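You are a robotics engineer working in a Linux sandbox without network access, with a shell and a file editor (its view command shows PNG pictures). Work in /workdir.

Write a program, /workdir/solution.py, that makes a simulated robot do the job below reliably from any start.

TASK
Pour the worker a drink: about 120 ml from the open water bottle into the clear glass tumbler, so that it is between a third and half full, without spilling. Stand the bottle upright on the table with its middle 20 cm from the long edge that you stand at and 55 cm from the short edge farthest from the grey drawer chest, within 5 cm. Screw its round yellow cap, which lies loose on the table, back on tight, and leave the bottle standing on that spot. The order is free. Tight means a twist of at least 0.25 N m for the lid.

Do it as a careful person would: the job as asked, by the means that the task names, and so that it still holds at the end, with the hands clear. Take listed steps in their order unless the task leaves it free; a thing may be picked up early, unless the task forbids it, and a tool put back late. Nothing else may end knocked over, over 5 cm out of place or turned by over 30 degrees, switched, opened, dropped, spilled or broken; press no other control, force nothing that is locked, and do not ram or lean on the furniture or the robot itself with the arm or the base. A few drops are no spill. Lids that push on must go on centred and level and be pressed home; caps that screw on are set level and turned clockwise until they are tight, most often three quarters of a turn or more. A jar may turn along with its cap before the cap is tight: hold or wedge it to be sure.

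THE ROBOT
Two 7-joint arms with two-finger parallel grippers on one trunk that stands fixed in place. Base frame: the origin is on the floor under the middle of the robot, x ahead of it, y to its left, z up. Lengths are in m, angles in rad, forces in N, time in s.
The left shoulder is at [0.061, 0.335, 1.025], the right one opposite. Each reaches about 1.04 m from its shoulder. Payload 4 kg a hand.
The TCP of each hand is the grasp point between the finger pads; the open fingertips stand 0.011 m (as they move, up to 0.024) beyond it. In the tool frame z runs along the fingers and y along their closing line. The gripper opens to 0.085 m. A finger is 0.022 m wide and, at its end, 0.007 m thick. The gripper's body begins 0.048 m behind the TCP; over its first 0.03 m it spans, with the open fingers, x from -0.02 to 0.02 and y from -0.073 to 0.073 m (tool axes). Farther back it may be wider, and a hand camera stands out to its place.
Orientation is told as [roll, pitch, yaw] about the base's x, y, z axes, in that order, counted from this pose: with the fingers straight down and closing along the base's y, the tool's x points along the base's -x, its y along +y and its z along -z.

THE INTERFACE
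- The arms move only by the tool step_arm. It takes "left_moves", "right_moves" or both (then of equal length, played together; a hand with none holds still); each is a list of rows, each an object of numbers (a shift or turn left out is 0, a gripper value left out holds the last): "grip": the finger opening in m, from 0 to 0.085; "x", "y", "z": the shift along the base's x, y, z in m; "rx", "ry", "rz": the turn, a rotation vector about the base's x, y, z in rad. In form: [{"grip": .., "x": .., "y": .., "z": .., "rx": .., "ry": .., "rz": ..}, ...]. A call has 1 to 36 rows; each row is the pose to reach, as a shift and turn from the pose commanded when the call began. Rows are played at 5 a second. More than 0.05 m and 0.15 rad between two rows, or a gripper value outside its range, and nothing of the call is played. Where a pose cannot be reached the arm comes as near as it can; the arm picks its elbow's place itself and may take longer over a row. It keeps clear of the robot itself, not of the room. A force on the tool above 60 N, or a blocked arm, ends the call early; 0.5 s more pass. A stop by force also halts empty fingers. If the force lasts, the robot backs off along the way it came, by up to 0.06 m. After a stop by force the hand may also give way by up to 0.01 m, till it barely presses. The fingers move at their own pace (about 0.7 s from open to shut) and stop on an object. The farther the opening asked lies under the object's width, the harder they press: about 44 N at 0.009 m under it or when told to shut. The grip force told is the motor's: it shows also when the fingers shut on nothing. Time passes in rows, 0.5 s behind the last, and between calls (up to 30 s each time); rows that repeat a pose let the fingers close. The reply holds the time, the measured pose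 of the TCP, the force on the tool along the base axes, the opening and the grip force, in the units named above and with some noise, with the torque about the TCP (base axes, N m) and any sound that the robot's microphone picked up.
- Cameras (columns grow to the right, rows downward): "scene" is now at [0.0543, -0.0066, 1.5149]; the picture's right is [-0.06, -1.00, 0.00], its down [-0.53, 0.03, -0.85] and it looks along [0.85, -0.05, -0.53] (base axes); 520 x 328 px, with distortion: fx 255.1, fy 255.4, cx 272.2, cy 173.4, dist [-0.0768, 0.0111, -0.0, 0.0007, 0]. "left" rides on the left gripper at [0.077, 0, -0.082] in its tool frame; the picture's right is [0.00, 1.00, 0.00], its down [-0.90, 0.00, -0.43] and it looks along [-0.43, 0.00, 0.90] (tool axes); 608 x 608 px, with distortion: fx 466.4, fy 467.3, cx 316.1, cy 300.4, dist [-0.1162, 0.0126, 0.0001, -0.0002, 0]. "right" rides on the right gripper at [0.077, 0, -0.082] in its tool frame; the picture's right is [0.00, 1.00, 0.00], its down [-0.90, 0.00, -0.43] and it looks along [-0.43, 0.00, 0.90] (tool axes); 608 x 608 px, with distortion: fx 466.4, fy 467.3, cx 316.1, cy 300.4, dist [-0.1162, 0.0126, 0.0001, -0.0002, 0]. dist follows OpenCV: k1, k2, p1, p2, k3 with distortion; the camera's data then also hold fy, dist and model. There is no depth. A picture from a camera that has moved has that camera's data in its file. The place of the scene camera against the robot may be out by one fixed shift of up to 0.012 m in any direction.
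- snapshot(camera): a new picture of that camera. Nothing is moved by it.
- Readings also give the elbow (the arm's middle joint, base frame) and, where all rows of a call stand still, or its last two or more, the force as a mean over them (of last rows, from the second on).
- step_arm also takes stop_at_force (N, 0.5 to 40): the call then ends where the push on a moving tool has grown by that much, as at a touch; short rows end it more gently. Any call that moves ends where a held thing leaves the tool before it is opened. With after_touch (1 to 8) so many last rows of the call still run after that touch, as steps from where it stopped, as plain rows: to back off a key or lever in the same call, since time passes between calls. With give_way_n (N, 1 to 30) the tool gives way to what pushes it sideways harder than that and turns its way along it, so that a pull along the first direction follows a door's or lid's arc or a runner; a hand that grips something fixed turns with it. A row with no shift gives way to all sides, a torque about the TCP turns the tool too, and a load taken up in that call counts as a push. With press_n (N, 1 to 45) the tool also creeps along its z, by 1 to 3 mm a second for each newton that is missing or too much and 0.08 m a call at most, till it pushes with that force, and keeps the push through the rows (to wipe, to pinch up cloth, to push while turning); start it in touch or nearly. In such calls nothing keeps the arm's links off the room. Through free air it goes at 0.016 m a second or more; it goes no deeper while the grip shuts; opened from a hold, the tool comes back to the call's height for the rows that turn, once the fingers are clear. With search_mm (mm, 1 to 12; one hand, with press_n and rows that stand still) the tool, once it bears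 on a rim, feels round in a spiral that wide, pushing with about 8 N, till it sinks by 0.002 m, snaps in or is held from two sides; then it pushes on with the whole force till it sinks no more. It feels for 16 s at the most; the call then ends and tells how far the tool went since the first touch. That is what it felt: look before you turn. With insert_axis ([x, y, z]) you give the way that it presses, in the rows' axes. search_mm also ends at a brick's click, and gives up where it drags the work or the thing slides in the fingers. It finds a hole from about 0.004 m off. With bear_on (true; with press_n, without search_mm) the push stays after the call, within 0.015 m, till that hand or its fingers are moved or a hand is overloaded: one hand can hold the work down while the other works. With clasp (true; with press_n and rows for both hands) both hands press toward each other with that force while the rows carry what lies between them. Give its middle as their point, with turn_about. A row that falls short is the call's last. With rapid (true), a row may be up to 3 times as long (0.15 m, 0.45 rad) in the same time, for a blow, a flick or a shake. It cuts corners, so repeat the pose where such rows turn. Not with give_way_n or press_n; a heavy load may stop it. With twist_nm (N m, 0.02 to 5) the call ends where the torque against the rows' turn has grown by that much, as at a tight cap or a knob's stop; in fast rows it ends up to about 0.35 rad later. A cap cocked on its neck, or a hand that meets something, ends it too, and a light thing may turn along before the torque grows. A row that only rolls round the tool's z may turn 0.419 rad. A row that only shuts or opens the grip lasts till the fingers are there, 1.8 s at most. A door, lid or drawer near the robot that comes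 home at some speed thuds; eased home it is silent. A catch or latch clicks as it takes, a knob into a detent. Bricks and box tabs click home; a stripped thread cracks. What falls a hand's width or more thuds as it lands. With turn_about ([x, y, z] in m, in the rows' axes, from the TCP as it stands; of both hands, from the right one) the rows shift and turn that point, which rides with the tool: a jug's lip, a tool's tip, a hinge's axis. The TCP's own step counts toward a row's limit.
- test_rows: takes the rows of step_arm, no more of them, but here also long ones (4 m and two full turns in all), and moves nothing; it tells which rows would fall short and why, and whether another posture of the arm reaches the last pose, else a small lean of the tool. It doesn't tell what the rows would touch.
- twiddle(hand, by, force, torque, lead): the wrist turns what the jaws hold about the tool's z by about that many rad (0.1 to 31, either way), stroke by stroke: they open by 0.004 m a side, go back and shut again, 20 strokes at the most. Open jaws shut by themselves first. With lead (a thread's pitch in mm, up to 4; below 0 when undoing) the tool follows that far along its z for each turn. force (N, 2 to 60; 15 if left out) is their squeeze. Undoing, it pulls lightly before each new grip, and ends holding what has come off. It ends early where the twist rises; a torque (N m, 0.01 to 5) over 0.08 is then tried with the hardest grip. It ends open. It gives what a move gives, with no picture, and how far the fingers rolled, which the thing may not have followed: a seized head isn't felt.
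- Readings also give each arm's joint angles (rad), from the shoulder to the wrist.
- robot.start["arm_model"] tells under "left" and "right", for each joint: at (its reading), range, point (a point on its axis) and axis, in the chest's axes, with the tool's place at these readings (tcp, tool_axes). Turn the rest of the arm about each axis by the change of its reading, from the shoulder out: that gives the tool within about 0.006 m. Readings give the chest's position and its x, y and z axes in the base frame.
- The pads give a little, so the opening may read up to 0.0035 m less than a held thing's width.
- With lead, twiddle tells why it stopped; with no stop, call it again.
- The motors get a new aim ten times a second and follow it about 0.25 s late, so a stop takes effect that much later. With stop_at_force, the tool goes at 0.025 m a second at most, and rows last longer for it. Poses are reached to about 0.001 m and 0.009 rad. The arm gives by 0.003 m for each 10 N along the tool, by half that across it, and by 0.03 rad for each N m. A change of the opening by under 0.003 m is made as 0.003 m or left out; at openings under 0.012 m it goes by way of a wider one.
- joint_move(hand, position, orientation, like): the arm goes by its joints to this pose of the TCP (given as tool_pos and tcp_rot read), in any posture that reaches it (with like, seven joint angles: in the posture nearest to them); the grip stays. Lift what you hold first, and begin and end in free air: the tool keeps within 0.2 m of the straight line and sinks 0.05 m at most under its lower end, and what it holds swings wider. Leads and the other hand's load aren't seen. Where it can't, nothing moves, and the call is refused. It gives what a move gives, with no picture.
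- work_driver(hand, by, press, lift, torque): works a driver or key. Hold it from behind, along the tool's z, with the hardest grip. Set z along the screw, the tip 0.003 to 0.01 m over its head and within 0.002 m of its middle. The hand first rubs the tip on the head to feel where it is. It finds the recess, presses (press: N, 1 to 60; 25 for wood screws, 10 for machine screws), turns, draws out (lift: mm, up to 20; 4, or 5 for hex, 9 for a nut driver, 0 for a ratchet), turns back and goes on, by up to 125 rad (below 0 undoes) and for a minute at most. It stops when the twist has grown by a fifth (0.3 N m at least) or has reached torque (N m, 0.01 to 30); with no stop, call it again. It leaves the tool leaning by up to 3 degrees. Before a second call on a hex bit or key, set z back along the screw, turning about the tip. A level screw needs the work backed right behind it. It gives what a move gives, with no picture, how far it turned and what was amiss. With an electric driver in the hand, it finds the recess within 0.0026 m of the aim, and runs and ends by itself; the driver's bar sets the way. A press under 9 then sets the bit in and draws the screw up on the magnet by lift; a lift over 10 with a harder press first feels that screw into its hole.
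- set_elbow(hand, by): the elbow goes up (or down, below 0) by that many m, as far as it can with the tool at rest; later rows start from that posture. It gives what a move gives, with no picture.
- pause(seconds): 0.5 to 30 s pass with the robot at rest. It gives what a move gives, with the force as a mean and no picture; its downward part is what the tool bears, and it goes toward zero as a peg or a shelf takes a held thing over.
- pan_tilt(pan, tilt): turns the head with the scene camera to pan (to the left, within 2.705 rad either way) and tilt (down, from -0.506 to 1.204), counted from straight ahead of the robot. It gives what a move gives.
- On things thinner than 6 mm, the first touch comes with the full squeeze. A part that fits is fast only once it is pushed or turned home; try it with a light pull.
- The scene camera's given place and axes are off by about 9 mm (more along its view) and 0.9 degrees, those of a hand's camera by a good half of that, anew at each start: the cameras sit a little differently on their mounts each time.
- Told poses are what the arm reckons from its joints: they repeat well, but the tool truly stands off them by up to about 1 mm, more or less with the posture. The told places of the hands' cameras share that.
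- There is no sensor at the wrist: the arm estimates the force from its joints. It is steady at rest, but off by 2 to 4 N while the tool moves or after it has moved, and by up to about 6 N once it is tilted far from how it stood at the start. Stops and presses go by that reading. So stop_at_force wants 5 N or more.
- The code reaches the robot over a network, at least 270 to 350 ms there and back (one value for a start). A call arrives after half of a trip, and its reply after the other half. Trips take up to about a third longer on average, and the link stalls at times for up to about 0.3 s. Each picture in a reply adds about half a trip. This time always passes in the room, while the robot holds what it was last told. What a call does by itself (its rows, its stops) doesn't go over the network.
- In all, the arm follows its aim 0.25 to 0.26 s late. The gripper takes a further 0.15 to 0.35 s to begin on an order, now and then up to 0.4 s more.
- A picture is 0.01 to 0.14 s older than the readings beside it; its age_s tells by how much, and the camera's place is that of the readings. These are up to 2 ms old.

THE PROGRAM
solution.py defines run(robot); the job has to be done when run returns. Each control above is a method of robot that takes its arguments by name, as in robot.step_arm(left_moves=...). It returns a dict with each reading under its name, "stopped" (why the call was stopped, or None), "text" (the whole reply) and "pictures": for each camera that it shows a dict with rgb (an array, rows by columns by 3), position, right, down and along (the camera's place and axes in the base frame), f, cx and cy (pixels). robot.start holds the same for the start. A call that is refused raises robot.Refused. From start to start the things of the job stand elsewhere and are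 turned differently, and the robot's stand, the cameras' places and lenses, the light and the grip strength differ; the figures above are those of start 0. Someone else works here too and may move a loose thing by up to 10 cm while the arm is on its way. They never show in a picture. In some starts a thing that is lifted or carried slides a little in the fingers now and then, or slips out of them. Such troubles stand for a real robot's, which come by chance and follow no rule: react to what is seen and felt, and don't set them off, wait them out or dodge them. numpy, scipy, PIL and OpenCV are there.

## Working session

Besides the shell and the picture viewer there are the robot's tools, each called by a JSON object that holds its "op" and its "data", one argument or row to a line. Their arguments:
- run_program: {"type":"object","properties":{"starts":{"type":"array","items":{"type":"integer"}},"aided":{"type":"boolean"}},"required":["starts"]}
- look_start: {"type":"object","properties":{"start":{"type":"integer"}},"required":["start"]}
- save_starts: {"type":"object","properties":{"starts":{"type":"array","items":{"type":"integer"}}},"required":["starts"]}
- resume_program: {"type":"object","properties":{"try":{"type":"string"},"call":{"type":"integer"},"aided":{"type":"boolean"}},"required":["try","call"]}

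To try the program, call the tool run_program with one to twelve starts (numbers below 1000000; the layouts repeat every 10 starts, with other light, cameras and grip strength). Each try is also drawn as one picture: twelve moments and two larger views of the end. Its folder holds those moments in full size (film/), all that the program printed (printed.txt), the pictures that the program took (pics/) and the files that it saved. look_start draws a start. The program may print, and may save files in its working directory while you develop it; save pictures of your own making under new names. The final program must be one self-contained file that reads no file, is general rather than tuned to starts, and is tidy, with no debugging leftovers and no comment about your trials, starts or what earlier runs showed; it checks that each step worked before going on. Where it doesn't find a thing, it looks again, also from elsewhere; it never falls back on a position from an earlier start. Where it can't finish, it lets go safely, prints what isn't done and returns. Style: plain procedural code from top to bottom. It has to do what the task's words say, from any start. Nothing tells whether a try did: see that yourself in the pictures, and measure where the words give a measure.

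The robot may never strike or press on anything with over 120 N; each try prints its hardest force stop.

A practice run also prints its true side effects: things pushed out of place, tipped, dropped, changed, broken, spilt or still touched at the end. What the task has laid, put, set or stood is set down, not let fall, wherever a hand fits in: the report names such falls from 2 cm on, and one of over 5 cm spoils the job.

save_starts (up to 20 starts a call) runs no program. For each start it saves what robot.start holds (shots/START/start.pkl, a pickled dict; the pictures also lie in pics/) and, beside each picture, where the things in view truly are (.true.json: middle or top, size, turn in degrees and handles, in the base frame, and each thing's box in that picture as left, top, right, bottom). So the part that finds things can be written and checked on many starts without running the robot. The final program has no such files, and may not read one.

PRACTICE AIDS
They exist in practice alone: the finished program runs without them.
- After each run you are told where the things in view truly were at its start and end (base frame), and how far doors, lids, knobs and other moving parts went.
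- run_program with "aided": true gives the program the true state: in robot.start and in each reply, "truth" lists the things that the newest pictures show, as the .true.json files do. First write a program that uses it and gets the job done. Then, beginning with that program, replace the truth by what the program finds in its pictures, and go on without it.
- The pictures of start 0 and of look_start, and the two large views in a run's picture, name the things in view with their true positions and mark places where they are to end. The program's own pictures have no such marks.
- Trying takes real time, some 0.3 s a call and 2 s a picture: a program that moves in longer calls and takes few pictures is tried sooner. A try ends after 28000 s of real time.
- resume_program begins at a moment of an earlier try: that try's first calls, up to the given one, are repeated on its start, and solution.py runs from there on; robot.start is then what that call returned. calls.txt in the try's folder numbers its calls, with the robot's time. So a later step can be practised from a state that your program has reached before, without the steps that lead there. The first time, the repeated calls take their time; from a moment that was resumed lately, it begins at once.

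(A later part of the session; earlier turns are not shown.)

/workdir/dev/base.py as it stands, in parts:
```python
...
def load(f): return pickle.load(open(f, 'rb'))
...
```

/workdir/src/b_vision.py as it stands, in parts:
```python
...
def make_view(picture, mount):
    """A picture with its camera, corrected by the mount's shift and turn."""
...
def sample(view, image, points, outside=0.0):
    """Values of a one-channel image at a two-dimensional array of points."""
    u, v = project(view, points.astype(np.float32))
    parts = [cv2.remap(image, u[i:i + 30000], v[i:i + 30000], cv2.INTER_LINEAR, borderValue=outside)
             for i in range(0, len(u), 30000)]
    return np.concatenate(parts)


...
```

```bash
cd /workdir; cat src/d_job.py; cat dev/debug.py dev/build.sh
```

```text
# ---------------------------------------------------------------- looking round

# Where each hand looks at the table from: place, yaw and lean.
LOOKOUTS = {
    'left': [([0.53, 0.40, 1.17], 0.1, 0.2), ([0.58, 0.16, 1.15], -0.3, 0.3),
             ([0.56, 0.58, 1.12], 0.3, 0.3), ([0.44, 0.30, 1.20], -0.2, 0.1)],
    'right': [([0.55, -0.16, 1.20], 0.0, 0.22), ([0.60, -0.34, 1.12], -0.3, 0.3),
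              ([0.62, -0.06, 1.12], 0.1, 0.35), ([0.44, -0.22, 1.20], -0.3, 0.1)],
}
GLASS_SEEN, BOTTLE_SEEN = 0.25, 0.45


def note_missing(job, view):
    """Fills in whatever isn't known yet and shows in this view."""
    if job.front is None:
        job.front, job.inward = find_front_edge(view) or (None, None)
    if job.front is None:
        return
    if job.corner is None:
        job.corner = find_left_edge(view, job.front, job.inward)
    middle = on_table(view.eye)
    middle += (0.28 - (middle - job.front) @ job.inward) * job.inward
    if job.glass is None:
        place, quality = find_glass(view, middle, 0.3)
        job.glass = place if quality > GLASS_SEEN else None
    if job.bottle is None:
        place, quality = find_bottle(view, middle, 0.3)
        job.bottle = place if quality > BOTTLE_SEEN else None
    if job.cap is None:
        job.cap = next((place for place in find_caps(view, middle, 0.4)
                        if 0 < (place - job.front) @ job.inward < 0.5), None)


def look_round(job, hands):
    """Looks from one lookout after another till the table's corner and all three things are known."""
    for turn_number in range(4):
        for hand in hands:
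            place, yaw, lean = LOOKOUTS[hand][turn_number]
            take_posture(job, hand, 'hanging')
            travel(job, hand, place, hanging_hand(yaw, lean))
            view = look(job, hand)
            job.overview.setdefault(hand, view)
            note_missing(job, view)
            stand_by(job, hand)
            missing = [name for name in ('corner', 'glass', 'bottle', 'cap') if getattr(job, name) is None]
            if not missing:
                return
    raise Unable('not found: ' + ', '.join(missing))


def look_again(job, name):
    setattr(job, name, None)
    hands = ['right'] if job.hold is not None else ['right', 'left']
    for hand in hands:
        stand_by(job, hand)
    look_round(job, hands)


def goal_spot(job):
    return job.corner + SPOT_FROM_FRONT * job.inward - SPOT_FROM_LEFT * np.cross(UP, job.inward)


# ---------------------------------------------------------------- handling the bottle

GRASP_HEIGHT = 0.085
CARRY_HEIGHT = 0.025
SQUEEZED_WIDTH = 0.056
BOTTLE_GRIP_N = 15.0


def side_approach(job, foot):
    """The yaw at which the left hand best comes at a bottle there, and what it costs."""
    def cost(yaw):
        axes = level_hand(yaw)
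        poses = [(foot + GRASP_HEIGHT * UP - back * axes[:, 2], axes) for back in (0, 0.035, 0.07)]
        return (3 * max(0.025 - clearance(job, 'left', poses, OPEN, bottle=False), 0)
                + max(0.34 - stretch(job, 'left', *poses[-1]), 0)
                + 3 * max(stretch(job, 'left', *poses[0]) - 0.7, 0)
                + 0.02 * abs(yaw + 0.4))

    yaw = min(np.arange(-1.2, 0.55, 0.1), key=cost)
    return yaw, cost(yaw)


def sight_bottle(job, yaw, back, height, dip):
    """Where the left camera sees the bottle from that far before its last known place."""
    travel(job, 'left', job.bottle - back * heading(yaw) + height * UP, level_hand(yaw, dip))
    place, quality = find_bottle(look(job, 'left'), job.bottle, 0.13)
    return place if quality > BOTTLE_SEEN else None


def grasp_bottle(job):
    """Takes the standing bottle by its label with the left hand."""
    for _ in range(7):
        take_posture(job, 'left', 'level')
        yaw = side_approach(job, job.bottle)[0]
        axes = level_hand(yaw)
        for back, height, dip in ((0.14, 0.20, 0.45), (0.07, GRASP_HEIGHT, 0.0)):
            place = sight_bottle(job, yaw, back, height, dip)
            moved = place is None or apart(place, job.bottle) > 0.015
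            job.bottle = job.bottle if place is None else place
            if moved:
                break
        if moved:
            if place is None and dip > 0:
                look_again(job, 'bottle')
            continue
        grasp = job.bottle + GRASP_HEIGHT * UP + 0.003 * axes[:, 2]
        move(job, 'left', grasp - 0.06 * axes[:, 2], axes)
        if not move(job, 'left', grasp, axes, 0.01, stop_at_force=10):
            for opening in (0.064, 0.058, 0.054, 0.051, 0.048):
                set_grip(job, 'left', opening)
                if job.readings['left_grip_force'] > BOTTLE_GRIP_N:
                    break
            if holds(job, 'left', SQUEEZED_WIDTH):
                place, axes = tool(job, 'left')
                job.hold = np.array([TABLE_Z - place[2], 0, (job.bottle - place) @ axes[:, 2]])
                job.label_line, quality = find_label_top(look(job, 'left'), place + axes @ job.hold, axes)
                if quality > 0.25 and abs(job.label_line) < 0.008:
                    return
        release_bottle(job)
    raise Unable('the bottle could not be grasped')


def bottle_secure(job):
    """Whether the bottle still sits in the fingers as it was taken."""
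    if not holds(job, 'left', SQUEEZED_WIDTH):
        return False
    place, axes = tool(job, 'left')
    line, quality = find_label_top(look(job, 'left'), place + axes @ job.hold, axes)
    return quality > 0.25 and abs(line - job.label_line) < 0.008


def held_foot(job):
    place, axes = tool(job, 'left')
    return on_table(place + axes @ job.hold)


def upright_pose(job, foot, yaw, height):
    axes = level_hand(yaw)
    return foot + height * UP - axes @ job.hold, axes


def hand_yaw(job):
    return bearing((0, 0), tool(job, 'left')[1][:, 2])


def stand_bottle(job):
    """Lowers the held bottle till the table bears it."""
    foot, yaw = held_foot(job), hand_yaw(job)
    move(job, 'left', *upright_pose(job, foot, yaw, -0.002), 0.005, stop_at_force=10)
    job.bottle = held_foot(job)


def release_bottle(job):
    set_grip(job, 'left', 0.068)
    set_grip(job, 'left', OPEN)
    job.hold = None
    place, axes = tool(job, 'left')
    move(job, 'left', place - 0.075 * axes[:, 2], axes, 0.02)


def carry_bottle(job, foot, yaw):
    """Brings the bottle upright to just above a place, taking it anew if it slips."""
    for _ in range(6):
        if job.hold is None:
            grasp_bottle(job)
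        stopped = move(job, 'left', *upright_pose(job, held_foot(job), hand_yaw(job), CARRY_HEIGHT), 0.01)
        if not stopped and bottle_secure(job):
            stopped = travel(job, 'left', *upright_pose(job, foot, yaw, CARRY_HEIGHT), 0.018)
            if not stopped and bottle_secure(job):
                job.bottle = held_foot(job)
                return
        stand_bottle(job)
        release_bottle(job)
    raise Unable('the bottle could not be carried')


def put_bottle(job, foot):
    """Stands the bottle on a place and keeps hold of it."""
    carry_bottle(job, foot, side_approach(job, foot)[0])
    stand_bottle(job)


# ---------------------------------------------------------------- handling the cap

CAP_GRIP_HEIGHT = FINGERTIP + 0.0025
OVER_BOTTLE = 0.26


def capping_spot(job):
    """A bare place that the right hand reaches from straight above and the left from the side."""
    view = job.overview.get('right', job.overview['left'])
    bare = bare_table(view)
    patch = np.concatenate([circle(radius, all_round(24)) for radius in (0.015, 0.025, 0.035, 0.045)])
    goal = goal_spot(job)

    def cost(place):
        reach = stretch(job, 'right', place + OVER_BOTTLE * UP, FINGERS_DOWN)
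        return (2 * max(reach - 0.69, 0) + 20 * max(reach - 0.72, 0)
                + 0.5 * max(0.08 - depth_on_table(job, place), 0)
                + 3 * max(0.135 - apart(place, job.glass), 0)
                + 2 * max(0.13 - apart(place, job.bottle), 0)
                + max(0.17 - apart(place, goal), 0) + 0.1 * apart(place, goal)
                + 0.5 * (1 - sample(view, bare, place + patch[None], 1.0).mean()))

    places = [goal + (depth - SPOT_FROM_FRONT) * job.inward - right * np.cross(UP, job.inward)
              for depth in np.arange(0.05, 0.15, 0.01) for right in np.arange(0, 0.5, 0.01)]
    return min(sorted(places, key=cost)[:60], key=lambda place: cost(place) + side_approach(job, place)[1])


def cap_pose(job, hand, foot, lean, roll):
    """The tool's pose that holds a cap lying there with the ends of the fingers."""
    yaw = bearing(job.shoulder[hand], foot) if lean else 0.0
    axes = hanging_hand(yaw, lean, roll)
    height = CAP_GRIP_HEIGHT - FINGERTIP * (1 - np.cos(lean)) + 0.011 * np.sin(lean)
    return foot + height * UP - (height - 0.008) * np.tan(lean) * heading(yaw), axes


def lean_to_reach(job, hand, feet):
    return next((lean for lean in np.arange(0.1, 0.7, 0.05)
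                 if all(stretch(job, hand, *cap_pose(job, hand, foot, lean, 0)) < 0.69 for foot in feet)), 0.7)


def rolls(hand):
    """Three rolls a quarter turn apart within the wrist's range, the one to work at last."""
    return np.array([3.3, 1.8, 0.3]) * (1 if hand == 'right' else -1)


def sight_cap(job, hand, lean, least_back):
    """Measures the cap's place from above with the hand rolled three ways."""
    poses = [cap_pose(job, hand, job.cap, lean, roll) for roll in rolls(hand)]
    sweep = [cap_pose(job, hand, job.cap, lean, roll) for roll in np.linspace(*rolls(hand)[::2], 12)]
    back = next((back for back in np.arange(least_back, 0.23, 0.02)
                 if clearance(job, hand, [(p - back * r[:, 2], r) for p, r in sweep], OPEN) > 0.02), 0.23)
    travel(job, hand, poses[1][0] - max(back, 0.12) * poses[1][1][:, 2], poses[1][1])
    sightings = []
    for place, axes in poses:
        move(job, hand, place - back * axes[:, 2], axes)
        view = look(job, hand)
        found = find_caps(view, job.cap, 0.13)
        if not found:
            look_again(job, 'cap')
            return False
        found = find_caps(view, found[0], 0.04) or found
        if apart(found[0], job.cap) > 0.025:
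            job.cap = found[0]
            return False
        sightings.append((view, found[0] + CAP_HEIGHT / 2 * UP))
    place = calibrate(job, hand, sightings)
    job.cap = on_table(sightings[-1][1] if place is None else place)
    return place is not None


def pick_cap(job, hand, lean):
    """One try at taking the cap and lifting it a little."""
    if not sight_cap(job, hand, lean, 0.05):
        return False

    def room(roll):
        return min(clearance(job, hand, [cap_pose(job, hand, job.cap, lean, roll)], 0.05), 0.02)

    roll = max(np.linspace(*rolls(hand)[::-2], 7), key=lambda roll: room(roll) - 0.002 * abs(roll))
    place, axes = cap_pose(job, hand, job.cap, lean, roll)
    set_grip(job, hand, 0.05)
    move(job, hand, tool(job, hand)[0], axes)
    move_exactly(job, hand, place - 0.025 * axes[:, 2], axes)
    found = find_caps(look(job, hand), job.cap, 0.04)
    if found and apart(found[0], job.cap) < 0.004 and not move(job, hand, place, axes, 0.006, stop_at_force=10):
        move_exactly(job, hand, place, axes)
        set_grip(job, hand, 0.023)
        if holds(job, hand, 2 * CAP_RADIUS):
            grasp, axes = tool(job, hand)
            job.cap_hold = (hand, axes.T @ (job.cap - grasp) * [1, 0, 1])
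            if not move(job, hand, place + 0.02 * UP, axes, 0.008) and holds(job, hand, 2 * CAP_RADIUS):
                return True
    let_go_of_cap(job, hand)
    return False


def let_go_of_cap(job, hand):
    """Sets the cap down below the hand if it is still held, and draws back with open fingers."""
    place, axes = tool(job, hand)
    if job.cap_hold is not None:
        job.cap = on_table(place + axes @ job.cap_hold[1])
        if holds(job, hand, 2 * CAP_RADIUS):
            move(job, hand, job.cap - axes @ job.cap_hold[1], axes, 0.006, stop_at_force=10)
    job.cap_hold = None
    set_grip(job, hand, 0.05)
    place, axes = tool(job, hand)
    if place[2] < TABLE_Z + 0.1:
        move(job, hand, place - 0.1 * axes[:, 2], axes, 0.025)
    set_grip(job, hand, OPEN)


def cap_within_reach(job):
    return (stretch(job, 'right', job.cap + 0.1 * UP, FINGERS_DOWN) < 0.7
            and apart(job.cap, goal_spot(job)) > 0.13 and apart(job.cap, job.bottle) > 0.09)


def fetch_cap(job):
    """The left hand, leaning as far as it must, lays the cap where the right can take it straight."""
    for _ in range(8):
        if cap_within_reach(job):
            stand_by(job, 'left')
            return
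        take_posture(job, 'left', 'hanging')
        spot = capping_spot(job)
        lean = lean_to_reach(job, 'left', [job.cap, spot])
        if pick_cap(job, 'left', lean):
            swing = bearing(job.shoulder['left'], spot) - bearing(job.shoulder['left'], job.cap)
            axes = turn(swing * UP) @ tool(job, 'left')[1]
            travel(job, 'left', spot + 0.02 * UP - axes @ job.cap_hold[1], axes, 0.025)
            let_go_of_cap(job, 'left')
            found = find_caps(look(job, 'left'), job.cap, 0.13)
            if found:
                job.cap = found[0]
            else:
                look_again(job, 'cap')
    raise Unable('the cap could not be fetched')


def calibrate_right_camera(job):
    for _ in range(4):
        if sight_cap(job, 'right', 0.0, 0.18):
            break
    move(job, 'right', tool(job, 'right')[0], hanging_hand(0, 0, 0.9))


# ---------------------------------------------------------------- pouring

WATCH_YAW, WATCH_DIP, WATCH_DISTANCE = 0.9, 0.7, 0.29
POUR_YAW = -0.25
FIRST_TILT, LAST_TILT = np.radians([45.0, 110.0])
ML_PER_RAD = 1000.0         # the most that tilting further lets out of this bottle
DRAIN_S, STOP_S = 3.0, 1.0  # how long the flow goes on at a steady tilt, and when tilting back
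WATER_SEEN = 0.02


def watch_glass(job):
    """Puts the right camera where it looks at the tumbler, and measures its place."""
    for _ in range(5):
        take_posture(job, 'right', 'watching')
        axes = hanging_hand(WATCH_YAW, np.pi / 2 - WATCH_DIP - CAMERA_LEAN)
        eye = job.glass + 0.07 * UP - WATCH_DISTANCE * heading(WATCH_YAW, WATCH_DIP)
        travel(job, 'right', eye - axes @ CAMERA_PLACE, axes)
        view = look(job, 'right')
        place, quality = find_glass(view, job.glass, 0.13)
        if quality < GLASS_SEEN:
            look_again(job, 'glass')
            continue
        moved = apart(place, job.glass) > 0.02
        job.glass = place
        if not moved:
            return view
    raise Unable('the tumbler could not be kept in view')


def pour_pose(job, tilt, mouth):
    """The left hand's pose at this tilt; mouth is the middle of the bottle's mouth in its frame."""
    upright = level_hand(POUR_YAW)
    axes = turn(tilt * upright[:, 2]) @ upright
    over_table = CARRY_HEIGHT + BOTTLE_HEIGHT * np.cos(tilt) + 0.032 * np.sin(tilt)
    back = np.interp(tilt, [0, FIRST_TILT], [0.13, 0.012])
    lip = job.glass - back * upright[:, 1] + max(GLASS_HEIGHT + 0.025, over_table) * UP
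    return lip - axes @ (mouth + [0, MOUTH_RADIUS, 0]), axes


def tilt_bottle(job, end, mouth, pace):
    tilts = job.tilt + (end - job.tilt) * eased(int(1.5 * abs(end - job.tilt) / pace) + 1)
    stopped = follow(job, 'left', [pour_pose(job, tilt, mouth) for tilt in tilts])
    job.tilt = end
    return stopped


def sight_mouth(job, view, mouth):
    """The mouth's place in the left hand's frame, corrected by where the neck's ring shows."""
    place, axes = tool(job, 'left')
    expected = place + axes @ (mouth - [BOTTLE_HEIGHT - RING_HEIGHT, 0, 0])
    ring, quality = find_ring(view, expected, 0.025, axes.T[1:], all_round(32))
    if quality < 0.2:
        return None
    sight = (ring - view.eye) / np.linalg.norm(ring - view.eye)
    across = np.eye(3) - np.outer(sight, sight)
    slips = across @ axes[:, ::2]
    shift = np.linalg.solve(slips.T @ slips + 0.1 * np.eye(2), slips.T @ across @ (ring - expected))
    return mouth + [shift[0], 0, shift[1]]


def water_in_glass(job, view):
    level, contrast = find_level(view, job.glass)
    return millilitres(level) if contrast > WATER_SEEN else 0.0


def pour_once(job):
    """Tilts the bottle over the tumbler till the drink is in or something has moved."""
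    mouth = job.hold + [BOTTLE_HEIGHT, 0, 0]
    stopped = tilt_bottle(job, FIRST_TILT, mouth, 0.06)
    then, flow = job.readings['time'], 0.0
    while not stopped and holds(job, 'left', SQUEEZED_WIDTH) and job.tilt < LAST_TILT:
        now, view = job.readings['time'], look(job, 'right')
        glass, quality = find_glass(view, job.glass, 0.008)
        if quality < 0.6 * GLASS_SEEN or apart(glass, job.glass) > 0.006:
            break
        seen = sight_mouth(job, view, mouth)
        mouth = mouth if seen is None else (mouth + seen) / 2
        poured = max(water_in_glass(job, view), job.poured)
        if now > then:
            flow = 0.3 * flow + 0.7 * (poured - job.poured) / (now - then)
        then, job.poured = now, poured
        if poured + flow * STOP_S > DRINK_ML - 1:
            break
        longest = np.interp(np.degrees(job.tilt), [60, 70, 78], np.radians([6.0, 3.0, 1.3]))
        step = 0.5 * (DRINK_ML - poured - flow * DRAIN_S) / ML_PER_RAD
        step = longest if poured == 0 else np.clip(step, 0.004 if flow < 2 else 0.0, longest)
        stopped = tilt_bottle(job, job.tilt + step, mouth, 0.06)
    tilt_bottle(job, min(job.tilt, max(job.tilt - 0.3, FIRST_TILT)), mouth, 0.12)
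    tilt_bottle(job, 0.0, mouth, 0.07)


def pour(job):
    watch_glass(job)
    for _ in range(6):
        glass = job.glass
        carry_bottle(job, glass + 0.141 * heading(POUR_YAW + np.pi / 2), POUR_YAW)
        watch_glass(job)
        if apart(glass, job.glass) > 0.01:
            continue
        pour_once(job)
        if not bottle_secure(job):
            stand_bottle(job)
            release_bottle(job)
        job.poured = water_in_glass(job, watch_glass(job))
        if job.poured > DRINK_ML - 10:
            return
    raise Unable('the tumbler holds only %.0f ml' % job.poured)


# ---------------------------------------------------------------- capping

CAP_SINKS = 0.0065          # how far the cap drops over the neck before it is turned
THREAD_LEAD_MM = 3.0


def cap_in_fingers(job):
    """The held cap's foot as the right camera shows it, in the tool's frame."""
    place, axes = tool(job, 'right')
    found = find_caps(look(job, 'right'), place + axes @ job.cap_hold[1], 0.04)
    return axes.T @ (found[0] - place) if found else None


def sight_neck(job):
    """The place of the bottle's foot, from its neck as seen past the held cap."""
    near = job.bottle + RING_HEIGHT * UP
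    sightings = []
    for roll in rolls('right')[1:]:
        axes = hanging_hand(0, 0, roll)
        if move(job, 'right', on_table(near) + OVER_BOTTLE * UP, axes):
            return None
        view = look(job, 'right')
        arc = bearing(near, view.eye) + np.linspace(-1.3, 1.3, 41)
        near, quality = find_ring(view, near, 0.008, FLAT, arc)
        if quality < 0.25:
            return None
        sightings.append((view, near))
    place = calibrate(job, 'right', sightings)
    return None if place is None else on_table(place)


def seat_cap(job):
    """Lets the held cap down over the neck; true once it has sunk onto the thread."""
    hold = job.cap_hold[1]
    for _ in range(4):
        foot = sight_neck(job)
        if not holds(job, 'right', 2 * CAP_RADIUS):
            return False
        if foot is None:
            continue
        job.bottle = foot
        axes = hanging_hand(0, 0, rolls('right')[-1])
        on_rim = foot + BOTTLE_HEIGHT * UP - axes @ hold
        move_exactly(job, 'right', on_rim + 0.003 * UP, axes, 0.01, 0.0004)
        for options in ({}, {'search_mm': 3}):
            order(job, 'step_arm', right_moves=[{}] * 12, press_n=6, **options)
            height = tool(job, 'right')[0][2]
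            if height < on_rim[2] - 0.6 * CAP_SINKS and holds(job, 'right', 2 * CAP_RADIUS):
                if options:
                    move(job, 'right', np.array([*on_rim[:2], height]), axes)
                return True
        move(job, 'right', tool(job, 'right')[0] + 0.012 * UP, axes, 0.008)
    return False


def tighten_cap(job):
    """Turns the seated cap; true if it has run down its thread and is tight."""
    rolled = 0.0
    for _ in range(2):
        stopped = order(job, 'twiddle', hand='right', by=8.0, force=20, torque=TWIST, lead=THREAD_LEAD_MM)
        rolled += abs(job.readings['fingers rolled'])
        if stopped and 'torque asked' in stopped:
            break
    else:
        return False
    return rolled > 2.5


def cap_bottle(job):
    for _ in range(8):
        if not cap_within_reach(job) and job.hold is not None:
            put_bottle(job, goal_spot(job))
        if not cap_within_reach(job):
            stand_by(job, 'right')
            if job.hold is not None:
                release_bottle(job)
            fetch_cap(job)
        if job.hold is None or apart(job.bottle, goal_spot(job)) > 0.02:
            put_bottle(job, goal_spot(job))
        take_posture(job, 'right', 'hanging')
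        if not pick_cap(job, 'right', 0.0):
            continue
        spot = capping_spot(job)
        taken = cap_in_fingers(job)
        move(job, 'right', *raised(job, 'right', tool(job, 'right'), OVER_BOTTLE), 0.025)
        if holds(job, 'right', 2 * CAP_RADIUS):
            move(job, 'right', spot + OVER_BOTTLE * UP, hanging_hand(0, 0, rolls('right')[1]))
        if holds(job, 'right', 2 * CAP_RADIUS):
            now = cap_in_fingers(job)
            put_bottle(job, spot)
            if seat_cap(job):
                job.cap_hold = None
                tight = tighten_cap(job)
                set_grip(job, 'right', OPEN)
                place, axes = tool(job, 'right')
                move(job, 'right', place + 0.03 * UP, axes, 0.015)
                move(job, 'right', place + 0.03 * UP, hanging_hand(0, 0, rolls('right')[1]))
                stand_by(job, 'right')
                if tight:
                    return
                raise Unable('the cap did not come tight')
            put_bottle(job, goal_spot(job))
        let_go_of_cap(job, 'right')
    raise Unable('the cap could not be set on the neck')


# ---------------------------------------------------------------- the job

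def leave_bottle(job):
    """Stands the bottle on its spot, lets go and checks that it is there."""
    for _ in range(3):
        put_bottle(job, goal_spot(job))
        yaw = hand_yaw(job)
        release_bottle(job)
        place = sight_bottle(job, yaw, 0.14, 0.20, 0.45)
        if place is None:
            look_again(job, 'bottle')
        else:
            job.bottle = place
        if apart(job.bottle, goal_spot(job)) < 0.02:
            stand_by(job, 'left')
            return
    raise Unable('the bottle does not stand on its spot')


def let_go_safely(job):
    if job.hold is not None:
        if job.tilt > 0:
            tilt_bottle(job, 0.0, job.hold + [BOTTLE_HEIGHT, 0, 0], 0.07)
        stand_bottle(job)
        release_bottle(job)
    if job.cap_hold is not None:
        let_go_of_cap(job, job.cap_hold[0])
    for hand in ('left', 'right'):
        stand_by(job, hand)


def run(robot):
    chest = np.array(robot.start['chest position'])
    job = SimpleNamespace(
        robot=robot, readings=robot.start,
        shoulder={hand: chest + arm['point'][1] for hand, arm in robot.start['arm_model'].items()},
        posture={'left': 'hanging', 'right': 'hanging'},
        mount={'left': np.zeros(6), 'right': np.zeros(6)}, sightings={'left': [], 'right': []}, overview={},
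        front=None, inward=None, corner=None, glass=None, bottle=None, cap=None,
        hold=None, label_line=0.0, cap_hold=None, tilt=0.0, poured=0.0)
    to_do = ['pour the drink', 'screw the cap on', 'stand the bottle on its spot']
    try:
        look_round(job, ['left', 'right'])
        fetch_cap(job)
        calibrate_right_camera(job)
        for step in (pour, cap_bottle, leave_bottle):
            step(job)
            to_do.pop(0)
        print('Done: about %.0f ml poured, the cap is tight and the bottle is on its spot.' % job.poured)
    except (Unable, robot.Refused) as reason:
        print('Not done: %s (%s).' % (', '.join(to_do), reason))
        let_go_safely(job)


import pickle as _pk, sys as _sys, time as _time
np.set_printoptions(precision=4, suppress=True, linewidth=200)
_D = {'n': 0, 'job': None, 'truth': {}}
def _stack():
    f = _sys._getframe(2); names = []
    while f and f.f_code.co_name != 'run':
        if not f.f_code.co_name.startswith(('_', '<')) and f.f_code.co_name not in ('follow', 'order'): names.append(f.f_code.co_name)
        f = f.f_back
    return '/'.join(names[::-1])
_order = order
def order(job, control, **a):
    _D['job'] = job
    s = _order(job, control, **a); r = job.readings
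    h = a.get('hand') or ('left' if 'left_moves' in a else 'right')
    extra = [l for l in r['text'].split('\n') if not l.startswith(('left', 'right', 'chest', 'head', 'time'))]
    print('  %6.1f %s %s %s p%s F%s T%s o%.4f g%.1f q%s %s %s' % (r['time'], h[0], _stack(), {k: v for k, v in a.items() if k in ('press_n', 'search_mm', 'by')} or '', r[h + '_tool_pos'], r[h + '_wrist_force'], r[h + '_wrist_torque'][2], r[h + '_opening'], r[h + '_grip_force'], np.round(r[h + '_joint angles'], 1).tolist(), 'STOP ' + s if s else '', extra or ''))
    return s
def look(job, hand):
    r = job.robot.snapshot(camera=hand); p = r['pictures'][hand]
    _D['n'] += 1
    tr = {t['name']: t for t in r.get('truth', []) if t['name'] in ('water bottle', 'tumbler', 'lid')}
    _D['truth'].update(tr)
    meta = {k: v for k, v in p.items() if k != 'rgb'}
    meta.update(hand=hand, where=_stack(), truth=tr, mount=job.mount[hand], tools={h: tool(job, h) for h in ('left', 'right')}, time=job.readings['time'],
                state={k: getattr(job, k) for k in ('glass', 'bottle', 'cap', 'hold', 'cap_hold', 'tilt', 'poured', 'corner', 'inward')})
    _pk.dump(meta, open('v%03d.pkl' % _D['n'], 'wb')); cv2.imwrite('v%03d.png' % _D['n'], np.ascontiguousarray(p['rgb'][..., ::-1]))
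    print('LOOK v%03d %s %s tilt %.1f' % (_D['n'], hand, meta['where'], np.degrees(job.tilt)), [(k[0], t['centre'], t['tilt'], t['yaw']) for k, t in tr.items()])
    return make_view(p, job.mount[hand])
def _wrap(name):
    f = globals()[name]
    def _g(*a, **k):
        t = _time.time(); r = f(*a, **k)
        print('    =', name, r, ('mount', a[0].mount[a[1]] * 1000) if name == 'calibrate' else '', '%.2fs' % (_time.time() - t) if _time.time() - t > 0.5 else '')
        return r
    globals()[name] = _g
for _n in ('find_front_edge', 'find_left_edge', 'find_glass', 'find_bottle', 'find_label_top', 'find_caps', 'find_ring', 'find_level', 'calibrate', 'capping_spot', 'sight_mouth', 'cap_in_fingers', 'lean_to_reach'):
    _wrap(_n)
cd /workdir; cat src/a_head.py src/b_vision.py src/c_arm.py src/d_job.py > clean.py
if [ "$1" = clean ]; then cp clean.py solution.py; else cat clean.py dev/debug.py $1 > solution.py; fi
python3 -c "import ast;ast.parse(open('solution.py').read())"; wc -l clean.py
```

```bash
cd /workdir; ls runs runs/009_start0; cut -c1-260 runs/009_start0/printed.txt | head -90
```

```text
runs:
002_start1
003_start0
004_start0
005_start0
006_start0
007_start0
008_start0
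009_start0

runs/009_start0:
calls.txt
film
film.png
pics
printed.txt
solution.py
v001.pkl
v001.png
v002.pkl
v002.png
v003.pkl
v003.png
v004.pkl
v004.png
v005.pkl
v005.png
v006.pkl
v006.png
v007.pkl
v007.png
v008.pkl
v008.png
v009.pkl
v009.png
v010.pkl
v010.png
v011.pkl
v011.png
v012.pkl
v012.png
v013.pkl
v013.png
v014.pkl
v014.png
v015.pkl
v015.png
     2.9 l look_round/travel/move  p[0.5296, 0.4005, 1.1704] F[-0.3, -1.1, -2.0] T0.13 o0.0851 g0.0 q[-0.5, 0.3, -0.6, 1.2, 0.2, 1.5, 3.1]  
LOOK v001 left look_round tilt 0.0 [('w', [0.803, -0.036, 0.856], 0, 128.0), ('t', [0.714, -0.185, 0.796], 0, -122.0)]
    = find_front_edge (array([0.5925, 0.3919, 0.75  ]), array([ 1.    , -0.0087, -0.    ]))  
    = find_left_edge [0.5948 0.6514 0.75  ]  
    = find_glass (array([0.6155, 0.5192, 0.75  ]), 0.19261805713176727)  
    = find_bottle (array([0.773 , 0.2649, 0.75  ]), 0.23161537945270538)  
    = find_caps [array([0.8087, 0.2252, 0.75  ])]  
     7.1 l look_round/stand_by/travel/move  p[0.4804, 0.3292, 1.1192] F[-1.2, 0.4, 0.4] T0.07 o0.0851 g0.1 q[-0.3, 0.3, -0.5, 1.3, 0.1, 1.6, 2.2]  
     9.7 r look_round/travel/move  p[0.5499, -0.1602, 1.2] F[-2.1, -1.8, -1.4] T-0.06 o0.0851 g0.1 q[0.4, 0.4, 0.1, 0.9, 0.1, 1.6, 2.8]  
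LOOK v002 right look_round tilt 0.0 [('w', [0.803, -0.036, 0.856], 0, 128.0), ('t', [0.714, -0.185, 0.796], 0, -122.0)]
    = find_glass (array([ 0.7173, -0.1852,  0.75  ]), 0.5158126354217529)  
    = find_bottle (array([ 0.8077, -0.0362,  0.75  ]), 0.5569503307342529)  
    13.9 r look_round/stand_by/travel/move  p[0.4601, -0.3607, 1.1199] F[-0.5, -0.5, -0.8] T0.2 o0.0851 g0.0 q[0.2, 0.2, 0.3, 1.4, -0.1, 1.5, 2.4]  
    = capping_spot [ 0.6763 -0.3194  0.75  ]  
    = lean_to_reach 0.7  
    17.9 l fetch_cap/pick_cap/sight_cap/travel/move  p[0.7154, 0.2386, 0.8688] F[-1.4, -0.8, -3.4] T0.12 o0.0851 g0.0 q[0.1, 0.7, -0.0, 1.8, 0.1, -0.0, 1.3]  
    22.2 l fetch_cap/pick_cap/sight_cap/move  p[0.761, 0.2332, 0.8163] F[0.1, -1.0, -2.3] T0.07 o0.0851 g0.1 q[0.1, 0.9, -0.1, 1.6, -0.7, -0.0, 0.5]  
LOOK v003 left fetch_cap/pick_cap/sight_cap tilt 0.0 [('w', [0.803, -0.036, 0.856], 0, 128.0), ('t', [0.714, -0.185, 0.796], 0, -122.0), ('l', [0.82, 0.22, 0.756], 0, -90.0)]
    = find_caps [array([0.8233, 0.2205, 0.75  ])]  
    = find_caps [array([0.8233, 0.2205, 0.75  ])]  
    27.1 l fetch_cap/pick_cap/sight_cap/move  p[0.7606, 0.2309, 0.8161] F[1.3, -2.8, -0.9] T0.11 o0.0851 g0.0 q[0.1, 0.9, 0.0, 1.6, 0.1, -0.0, 1.2]  
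LOOK v004 left fetch_cap/pick_cap/sight_cap tilt 0.0 [('w', [0.803, -0.036, 0.856], 0, 128.0), ('t', [0.714, -0.185, 0.796], 0, -122.0), ('l', [0.82, 0.22, 0.756], 0, -90.0)]
    = find_caps [array([0.821 , 0.2197, 0.75  ])]  
    = find_caps [array([0.821 , 0.2197, 0.75  ])]  
    32.1 l fetch_cap/pick_cap/sight_cap/move  p[0.7602, 0.2327, 0.8157] F[0.1, 0.2, -2.9] T0.01 o0.0851 g0.1 q[0.2, 0.8, 0.1, 1.6, 0.9, -0.1, 1.9]  
LOOK v005 left fetch_cap/pick_cap/sight_cap tilt 0.0 [('w', [0.803, -0.036, 0.856], 0, 128.0), ('t', [0.714, -0.185, 0.796], 0, -122.0), ('l', [0.82, 0.22, 0.756], 0, -90.0)]
    = find_caps [array([0.8186, 0.2213, 0.75  ])]  
    = find_caps [array([0.8186, 0.2213, 0.75  ])]  
    = calibrate [0.8215 0.221  0.7565] ('mount', array([-0.4221,  1.158 ,  0.0069, -0.5623, -0.1921,  0.014 ])) 
    34.6 l fetch_cap/pick_cap/set_grip  p[0.7602, 0.2327, 0.8156] F[0.1, 0.1, -2.9] T0.02 o0.0503 g0.1 q[0.2, 0.8, 0.1, 1.6, 0.9, -0.1, 1.9]  
    35.8 l fetch_cap/pick_cap/move  p[0.7602, 0.2327, 0.8156] F[0.2, 0.1, -2.8] T0.01 o0.0503 g0.1 q[0.2, 0.8, 0.1, 1.6, 0.9, -0.1, 1.9]  
    37.1 l fetch_cap/pick_cap/move_exactly/move  p[0.7896, 0.2264, 0.797] F[0.1, -0.8, -1.9] T-0.02 o0.0503 g0.1 q[0.2, 0.9, 0.0, 1.5, 0.9, -0.0, 1.9]  
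    38.2 l fetch_cap/pick_cap/move_exactly/move  p[0.7896, 0.2253, 0.7968] F[-0.2, -0.1, -2.0] T-0.09 o0.0503 g0.0 q[0.1, 0.9, 0.0, 1.5, 0.9, -0.0, 1.9]  
    39.3 l fetch_cap/pick_cap/move_exactly/move  p[0.7899, 0.2262, 0.7969] F[0.6, -1.7, -3.5] T0.28 o0.0503 g0.0 q[0.1, 0.9, -0.0, 1.5, 0.9, -0.0, 1.9]  
    40.4 l fetch_cap/pick_cap/move_exactly/move  p[0.7886, 0.2258, 0.7965] F[-1.3, -2.8, -2.6] T0.14 o0.0503 g0.0 q[0.1, 0.9, 0.0, 1.5, 0.9, -0.0, 1.9]  
LOOK v006 left fetch_cap/pick_cap tilt 0.0 [('w', [0.803, -0.036, 0.856], 0, 128.0), ('t', [0.714, -0.185, 0.796], 0, -122.0), ('l', [0.82, 0.22, 0.756], 0, -90.0)]
    = find_caps [array([0.8251, 0.2213, 0.75  ])]  
    43.4 l fetch_cap/pick_cap/move  p[0.8055, 0.2231, 0.7786] F[-1.0, -0.4, 0.3] T0.22 o0.0503 g0.0 q[0.1, 1.0, 0.0, 1.5, 0.9, -0.0, 1.9]  
    44.5 l fetch_cap/pick_cap/move_exactly/move  p[0.8053, 0.224, 0.7783] F[0.8, -0.7, 1.6] T0.02 o0.0503 g0.0 q[0.1, 1.0, -0.0, 1.5, 0.9, 0.0, 1.9]  
    45.6 l fetch_cap/pick_cap/move_exactly/move  p[0.8055, 0.2244, 0.778] F[0.0, -0.2, 2.5] T0.07 o0.0503 g0.2 q[0.1, 1.0, 0.0, 1.5, 0.9, -0.0, 1.9]  
    46.7 l fetch_cap/pick_cap/move_exactly/move  p[0.8054, 0.2236, 0.7782] F[-0.5, -0.3, 3.0] T0.14 o0.0503 g0.4 q[0.1, 1.0, 0.0, 1.5, 0.9, -0.0, 1.9]  
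    47.8 l fetch_cap/pick_cap/move_exactly/move  p[0.8054, 0.2236, 0.7783] F[-0.5, -0.2, 4.6] T0.12 o0.0503 g0.7 q[0.1, 1.0, -0.0, 1.4, 0.9, 0.0, 1.9]  
    50.0 l fetch_cap/pick_cap/set_grip  p[0.805, 0.2237, 0.7786] F[-1.4, 1.5, 3.6] T0.0 o0.0303 g25.9 q[0.1, 1.0, -0.0, 1.5, 0.9, -0.0, 1.9]  
    51.7 l fetch_cap/pick_cap/move  p[0.8046, 0.2225, 0.7938] F[-0.2, -0.2, -1.4] T-0.16 o0.0303 g26.1 q[0.1, 1.0, -0.1, 1.4, 1.0, 0.1, 2.0]  
    54.6 l fetch_cap/travel/move  p[0.8044, 0.2226, 0.9596] F[-0.6, -1.4, -1.9] T0.02 o0.0303 g26.0 q[-0.2, 0.8, -0.6, 1.3, 0.8, 0.5, 2.3]  
    58.0 l fetch_cap/travel/move  p[0.7557, 0.0392, 0.96] F[-1.7, -0.3, -1.2] T0.04 o0.0233 g0.0 q[0.1, 0.8, -0.6, 1.3, 0.9, 0.5, 2.2] STOP stopped in row 14 (left hand): the held thing left the tool; the commanded pose is now the measured one ['heard: thud', 
    59.7 l fetch_cap/let_go_of_cap/set_grip  p[0.7562, 0.0389, 0.9601] F[-1.3, -0.2, -2.6] T-0.03 o0.0500 g0.1 q[0.1, 0.8, -0.6, 1.3, 0.9, 0.5, 2.2]  
    61.2 l fetch_cap/let_go_of_cap/set_grip  p[0.7562, 0.0389, 0.9602] F[-1.3, -0.3, -2.6] T-0.02 o0.0847 g0.0 q[0.1, 0.8, -0.6, 1.3, 0.9, 0.5, 2.2]  
LOOK v007 left fetch_cap tilt 0.0 [('w', [0.803, -0.036, 0.856], 0, 128.0), ('t', [0.714, -0.185, 0.796], 0, -122.0), ('l', [0.826, -0.004, 0.766], 90, -36.0)]
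    = find_caps []  
    63.0 r fetch_cap/look_again/stand_by/travel/move  p[0.46, -0.3602, 1.12] F[-1.6, -1.2, -0.4] T0.16 o0.0851 g0.1 q[0.2, 0.2, 0.3, 1.4, -0.1, 1.5, 2.4]  
    67.2 l fetch_cap/look_again/stand_by/travel/move  p[0.4791, 0.331, 1.1199] F[2.9, -2.0, 0.5] T0.0 o0.0847 g0.0 q[-0.5, 0.3, -0.7, 1.3, 0.2, 1.6, 2.2]  
    70.3 r fetch_cap/look_again/look_round/travel/move  p[0.5499, -0.1587, 1.2005] F[0.1, -1.2, -0.7] T-0.16 o0.0851 g0.0 q[0.4, 0.4, 0.1, 0.9, 0.1, 1.6, 2.8]  
LOOK v008 right fetch_cap/look_again/look_round tilt 0.0 [('w', [0.803, -0.036, 0.856], 0, 128.0), ('t', [0.714, -0.185, 0.796], 0, -122.0)]
    = find_caps []  
    74.0 r fetch_cap/look_again/look_round/stand_by/travel/move  p[0.4601, -0.3616, 1.1198] F[-0.5, -0.3, -0.3] T0.02 o0.0851 g0.0 q[0.2, 0.2, 0.3, 1.4, -0.1, 1.6, 2.4]  
    76.8 l fetch_cap/look_again/look_round/travel/move  p[0.5305, 0.3994, 1.171] F[-0.3, -0.1, 0.7] T-0.11 o0.0847 g0.0 q[-0.7, 0.3, -0.8, 1.2, 0.3, 1.5, 3.0]  
LOOK v009 left fetch_cap/look_again/look_round tilt 0.0 [('w', [0.803, -0.036, 0.856], 0, 128.0), ('t', [0.714, -0.185, 0.796], 0, -122.0)]
    = find_caps []  
    80.1 l fetch_cap/look_again/look_round/stand_by/travel/move  p[0.4797, 0.3305, 1.1189] F[0.3, -1.2, 0.9] T0.12 o0.0847 g0.1 q[-0.4, 0.3, -0.6, 1.3, 0.2, 1.6, 2.2]  
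    82.8 r fetch_cap/look_again/look_round/travel/move  p[0.6, -0.34, 1.1189] F[-0.3, -1.9, -2.3] T-0.23 o0.0851 g0.1 q[0.2, 0.3, 0.2, 1.3, 0.0, 1.3, 2.8]  
LOOK v010 right fetch_cap/look_again/look_round tilt 0.0 [('w', [0.803, -0.036, 0.856], 0, 128.0), ('t', [0.714, -0.185, 0.796], 0, -122.0)]
    = find_caps []  
    85.9 r fetch_cap/look_again/look_round/stand_by/travel/move  p[0.4599, -0.3601, 1.1208] F[-1.0, -1.7, -0.4] T-0.06 o0.0851 g0.1 q[0.1, 0.2, 0.3, 1.4, -0.1, 1.5, 2.4]  
    89.4 l fetch_cap/look_again/look_round/travel/move  p[0.5801, 0.1596, 1.1498] F[0.7, -1.6, -0.7] T0.05 o0.0847 g0.0 q[-0.2, 0.5, -0.9, 1.1, 0.4, 1.4, 2.8]  
LOOK v011 left fetch_cap/look_again/look_round tilt 0.0 [('w', [0.803, -0.036, 0.856], 0, 128.0), ('t', [0.714, -0.185, 0.796], 0, -122.0)]
    = find_caps []  
    93.5 l fetch_cap/look_again/look_round/stand_by/travel/move  p[0.4793, 0.3297, 1.1203] F[-1.0, 1.5, 1.2] T-0.06 o0.0847 g0.1 q[-0.4, 0.3, -0.6, 1.3, 0.2, 1.6, 2.2]  
    97.0 r fetch_cap/look_again/look_round/travel/move  p[0.62, -0.0594, 1.1203] F[-1.5, -1.5, -1.6] T0.04 o0.0851 g0.1 q[0.5, 0.5, 0.0, 1.0, 0.1, 1.3, 2.7]  
LOOK v012 right fetch_cap/look_again/look_round tilt 0.0 [('w', [0.803, -0.036, 0.856], 0, 128.0), ('t', [0.714, -0.185, 0.796], 0, -122.0), ('l', [0.826, -0.004, 0.766], 90, -36.0)]
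    = find_caps []  
   101.1 r fetch_cap/look_again/look_round/stand_by/travel/move  p[0.4594, -0.3611, 1.1201] F[-0.8, 0.9, -0.8] T-0.08 o0.0851 g0.0 q[0.1, 0.2, 0.3, 1.4, -0.1, 1.5, 2.4]  
   104.0 l fetch_cap/look_again/look_round/travel/move  p[0.5597, 0.5804, 1.1204] F[0.3, 0.2, -0.6] T0.1 o0.0847 g0.0 q[-1.0, 0.5, -0.8, 1.2, 0.4, 1.3, 3.1]  
LOOK v013 left fetch_cap/look_again/look_round tilt 0.0 [('w', [0.803, -0.036, 0.856], 0, 128.0), ('t', [0.714, -0.185, 0.796], 0, -122.0)]
    = find_caps []  
   107.6 l fetch_cap/look_again/look_round/stand_by/travel/move  p[0.4801, 0.3289, 1.1197] F[0.3, 0.0, 0.2] T0.04 o0.0847 g0.0 q[-0.5, 0.3, -0.7, 1.3, 0.2, 1.6, 2.1]  
   110.0 r fetch_cap/look_again/look_round/travel/move  p[0.4404, -0.2198, 1.1994] F[-0.8, -3.0, -0.9] T0.06 o0.0851 g0.1 q[0.4, 0.2, 0.1, 1.2, 0.0, 1.7, 2.5]  
LOOK v014 right fetch_cap/look_again/look_round tilt 0.0 [('w', [0.803, -0.036, 0.856], 0, 128.0), ('t', [0.714, -0.185, 0.796], 0, -122.0)]
    = find_caps []  
   112.8 r fetch_cap/look_again/look_round/stand_by/travel/move  p[0.4597, -0.3603, 1.1199] F[-1.8, -1.2, -0.7] T-0.08 o0.0851 g0.0 q[0.1, 0.2, 0.3, 1.4, -0.1, 1.5, 2.4]  
   116.2 l fetch_cap/look_again/look_round/travel/move  p[0.4403, 0.3004, 1.2003] F[-0.2, -1.2, -0.1] T0.12 o0.0847 g0.0 q[-0.8, 0.2, -1.1, 1.2, 0.2, 1.7, 3.1]  
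LOOK v015 left fetch_cap/look_again/look_round tilt 0.0 [('w', [0.803, -0.036, 0.856], 0, 128.0), ('t', [0.714, -0.185, 0.796], 0, -122.0)]
    = find_caps []  
   120.1 l fetch_cap/look_again/look_round/stand_by/travel/move  p[0.4798, 0.3302, 1.1192] F[0.3, -0.6, 0.5] T0.1 o0.0847 g0.1 q[-0.5, 0.4, -0.8, 1.3, 0.3, 1.6, 2.1]  
Not done: pour the drink, screw the cap on, stand the bottle on its spot (not found: cap).
   121.2 l let_go_safely/stand_by/travel/move  p[0.4799, 0.33, 1.1205] F[0.4, -0.6, -0.4] T-0.03 o0.0847 g0.1 q[-0.5, 0.4, -0.8, 1.3, 0.3, 1.6, 2.1]  
   122.3 r let_go_safely/stand_by/travel/move  p[0.4598, -0.36, 1.1202] F[-0.3, -0.2, -0.2] T-0.12 o0.0851 g0.0 q[0.1, 0.2, 0.3, 1.4, -0.1, 1.5, 2.4]  
```

```bash
cd /workdir; python3 -c "
import cv2,numpy as np
a=[cv2.imread('runs/009_start0/v%03d.png'%i) for i in (5,6,7,12)]
cv2.imwrite('pics/m.png',np.vstack([np.hstack(a[:2]),np.hstack(a[2:])]))"; python3 - <<'E'
import pickle,json,glob
s=pickle.load(open('/workdir/shots/0/start.pkl','rb'))
print(s['arm_model']['left']['range'])
for i in range(10):
    t=json.load(open(glob.glob(f'/workdir/shots/{i}/pics/*scene.true.json')[0]))
    t=t if isinstance(t,list) else t.get('things',t)
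    print(i,[(x['name'][:12],x.get('centre',x.get('top'))[:2]) for x in t])
E
```

```text
[[-3.05433, 3.05433], [-2.19911, 2.19911], [-3.05433, 3.05433], [0.03491, 2.53073], [-3.05433, 3.05433], [-2.04204, 2.04204], [-3.05433, 3.05433]]
0 [('water bottle', [0.803, -0.036]), ('tumbler', [0.714, -0.185]), ('table markin', [0.85, 0.23])]
1 [('water bottle', [0.715, 0.009]), ('tumbler', [0.655, -0.247]), ('table markin', [0.75, 0.23])]
2 [('water bottle', [0.771, -0.048]), ('tumbler', [0.701, -0.227]), ('table markin', [0.8, 0.23]), ('pen', [0.624, 0.158]), ('left marking', [0.615, 0.375])]
3 [('water bottle', [0.772, -0.044]), ('tumbler', [0.708, -0.262]), ('table markin', [0.8, 0.23]), ('pen', [0.624, 0.158])]
4 [('water bottle', [0.82, -0.01]), ('tumbler', [0.729, -0.269]), ('table markin', [0.85, 0.23])]
5 [('water bottle', [0.757, -0.011]), ('tumbler', [0.702, -0.18]), ('table markin', [0.8, 0.23])]
6 [('water bottle', [0.765, 0.019]), ('tumbler', [0.68, -0.129]), ('table markin', [0.8, 0.28]), ('pen', [0.624, 0.208])]
7 [('water bottle', [0.701, -0.13]), ('tumbler', [0.613, -0.33]), ('table markin', [0.75, 0.18])]
8 [('water bottle', [0.755, -0.097]), ('tumbler', [0.69, -0.19]), ('table markin', [0.8, 0.23]), ('pen', [0.624, 0.158])]
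9 [('water bottle', [0.714, 0.015]), ('tumbler', [0.615, -0.17]), ('table markin', [0.75, 0.28]), ('pen', [0.574, 0.208])]
```

View /workdir/pics/m.png

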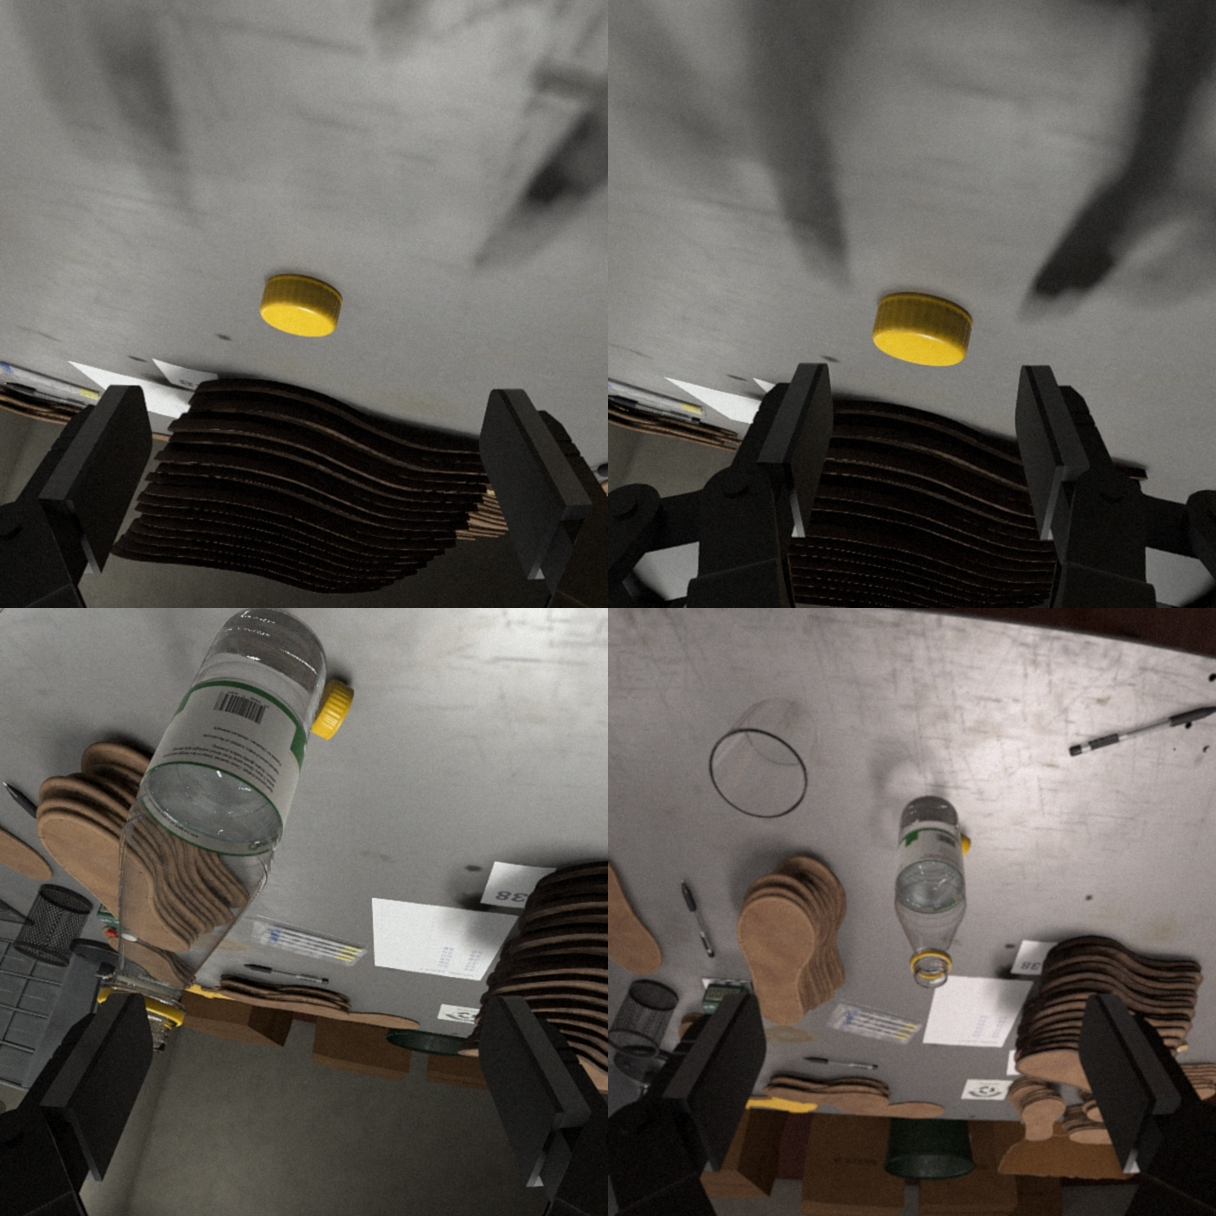

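```bash
cd /workdir; cat > /tmp/a.py <<'E'
import sys; sys.path.insert(0,'dev')
exec(open('src/a_head.py').read()+open('src/b_vision.py').read())
import pickle
def LV(p):
    m=pickle.load(open(p+'.pkl','rb')); m['rgb']=cv2.imread(p+'.png')[...,::-1].copy()
    return make_view(m,m['mount'])
def top(v,x0=0.45,x1=1.15,y0=-0.45,y1=0.75,pitch=0.001,z=0.75):
    X,Y=np.meshgrid(np.arange(x1,x0,-pitch),np.arange(y1,y0,-pitch),indexing='ij')
    P=np.dstack([X,Y,np.full_like(X,z)])
    return np.dstack([sample(v,np.ascontiguousarray(v.picture['rgb'][...,c]).astype(np.float32),P) for c in (2,1,0)]).astype(np.uint8)
if __name__=='__main__':
    cv2.imwrite('pics/m.png',top(LV('runs/009_start0/v001')))
E
cp /tmp/a.py dev/lv.py; python3 dev/lv.py
```

```text
(no output)
```

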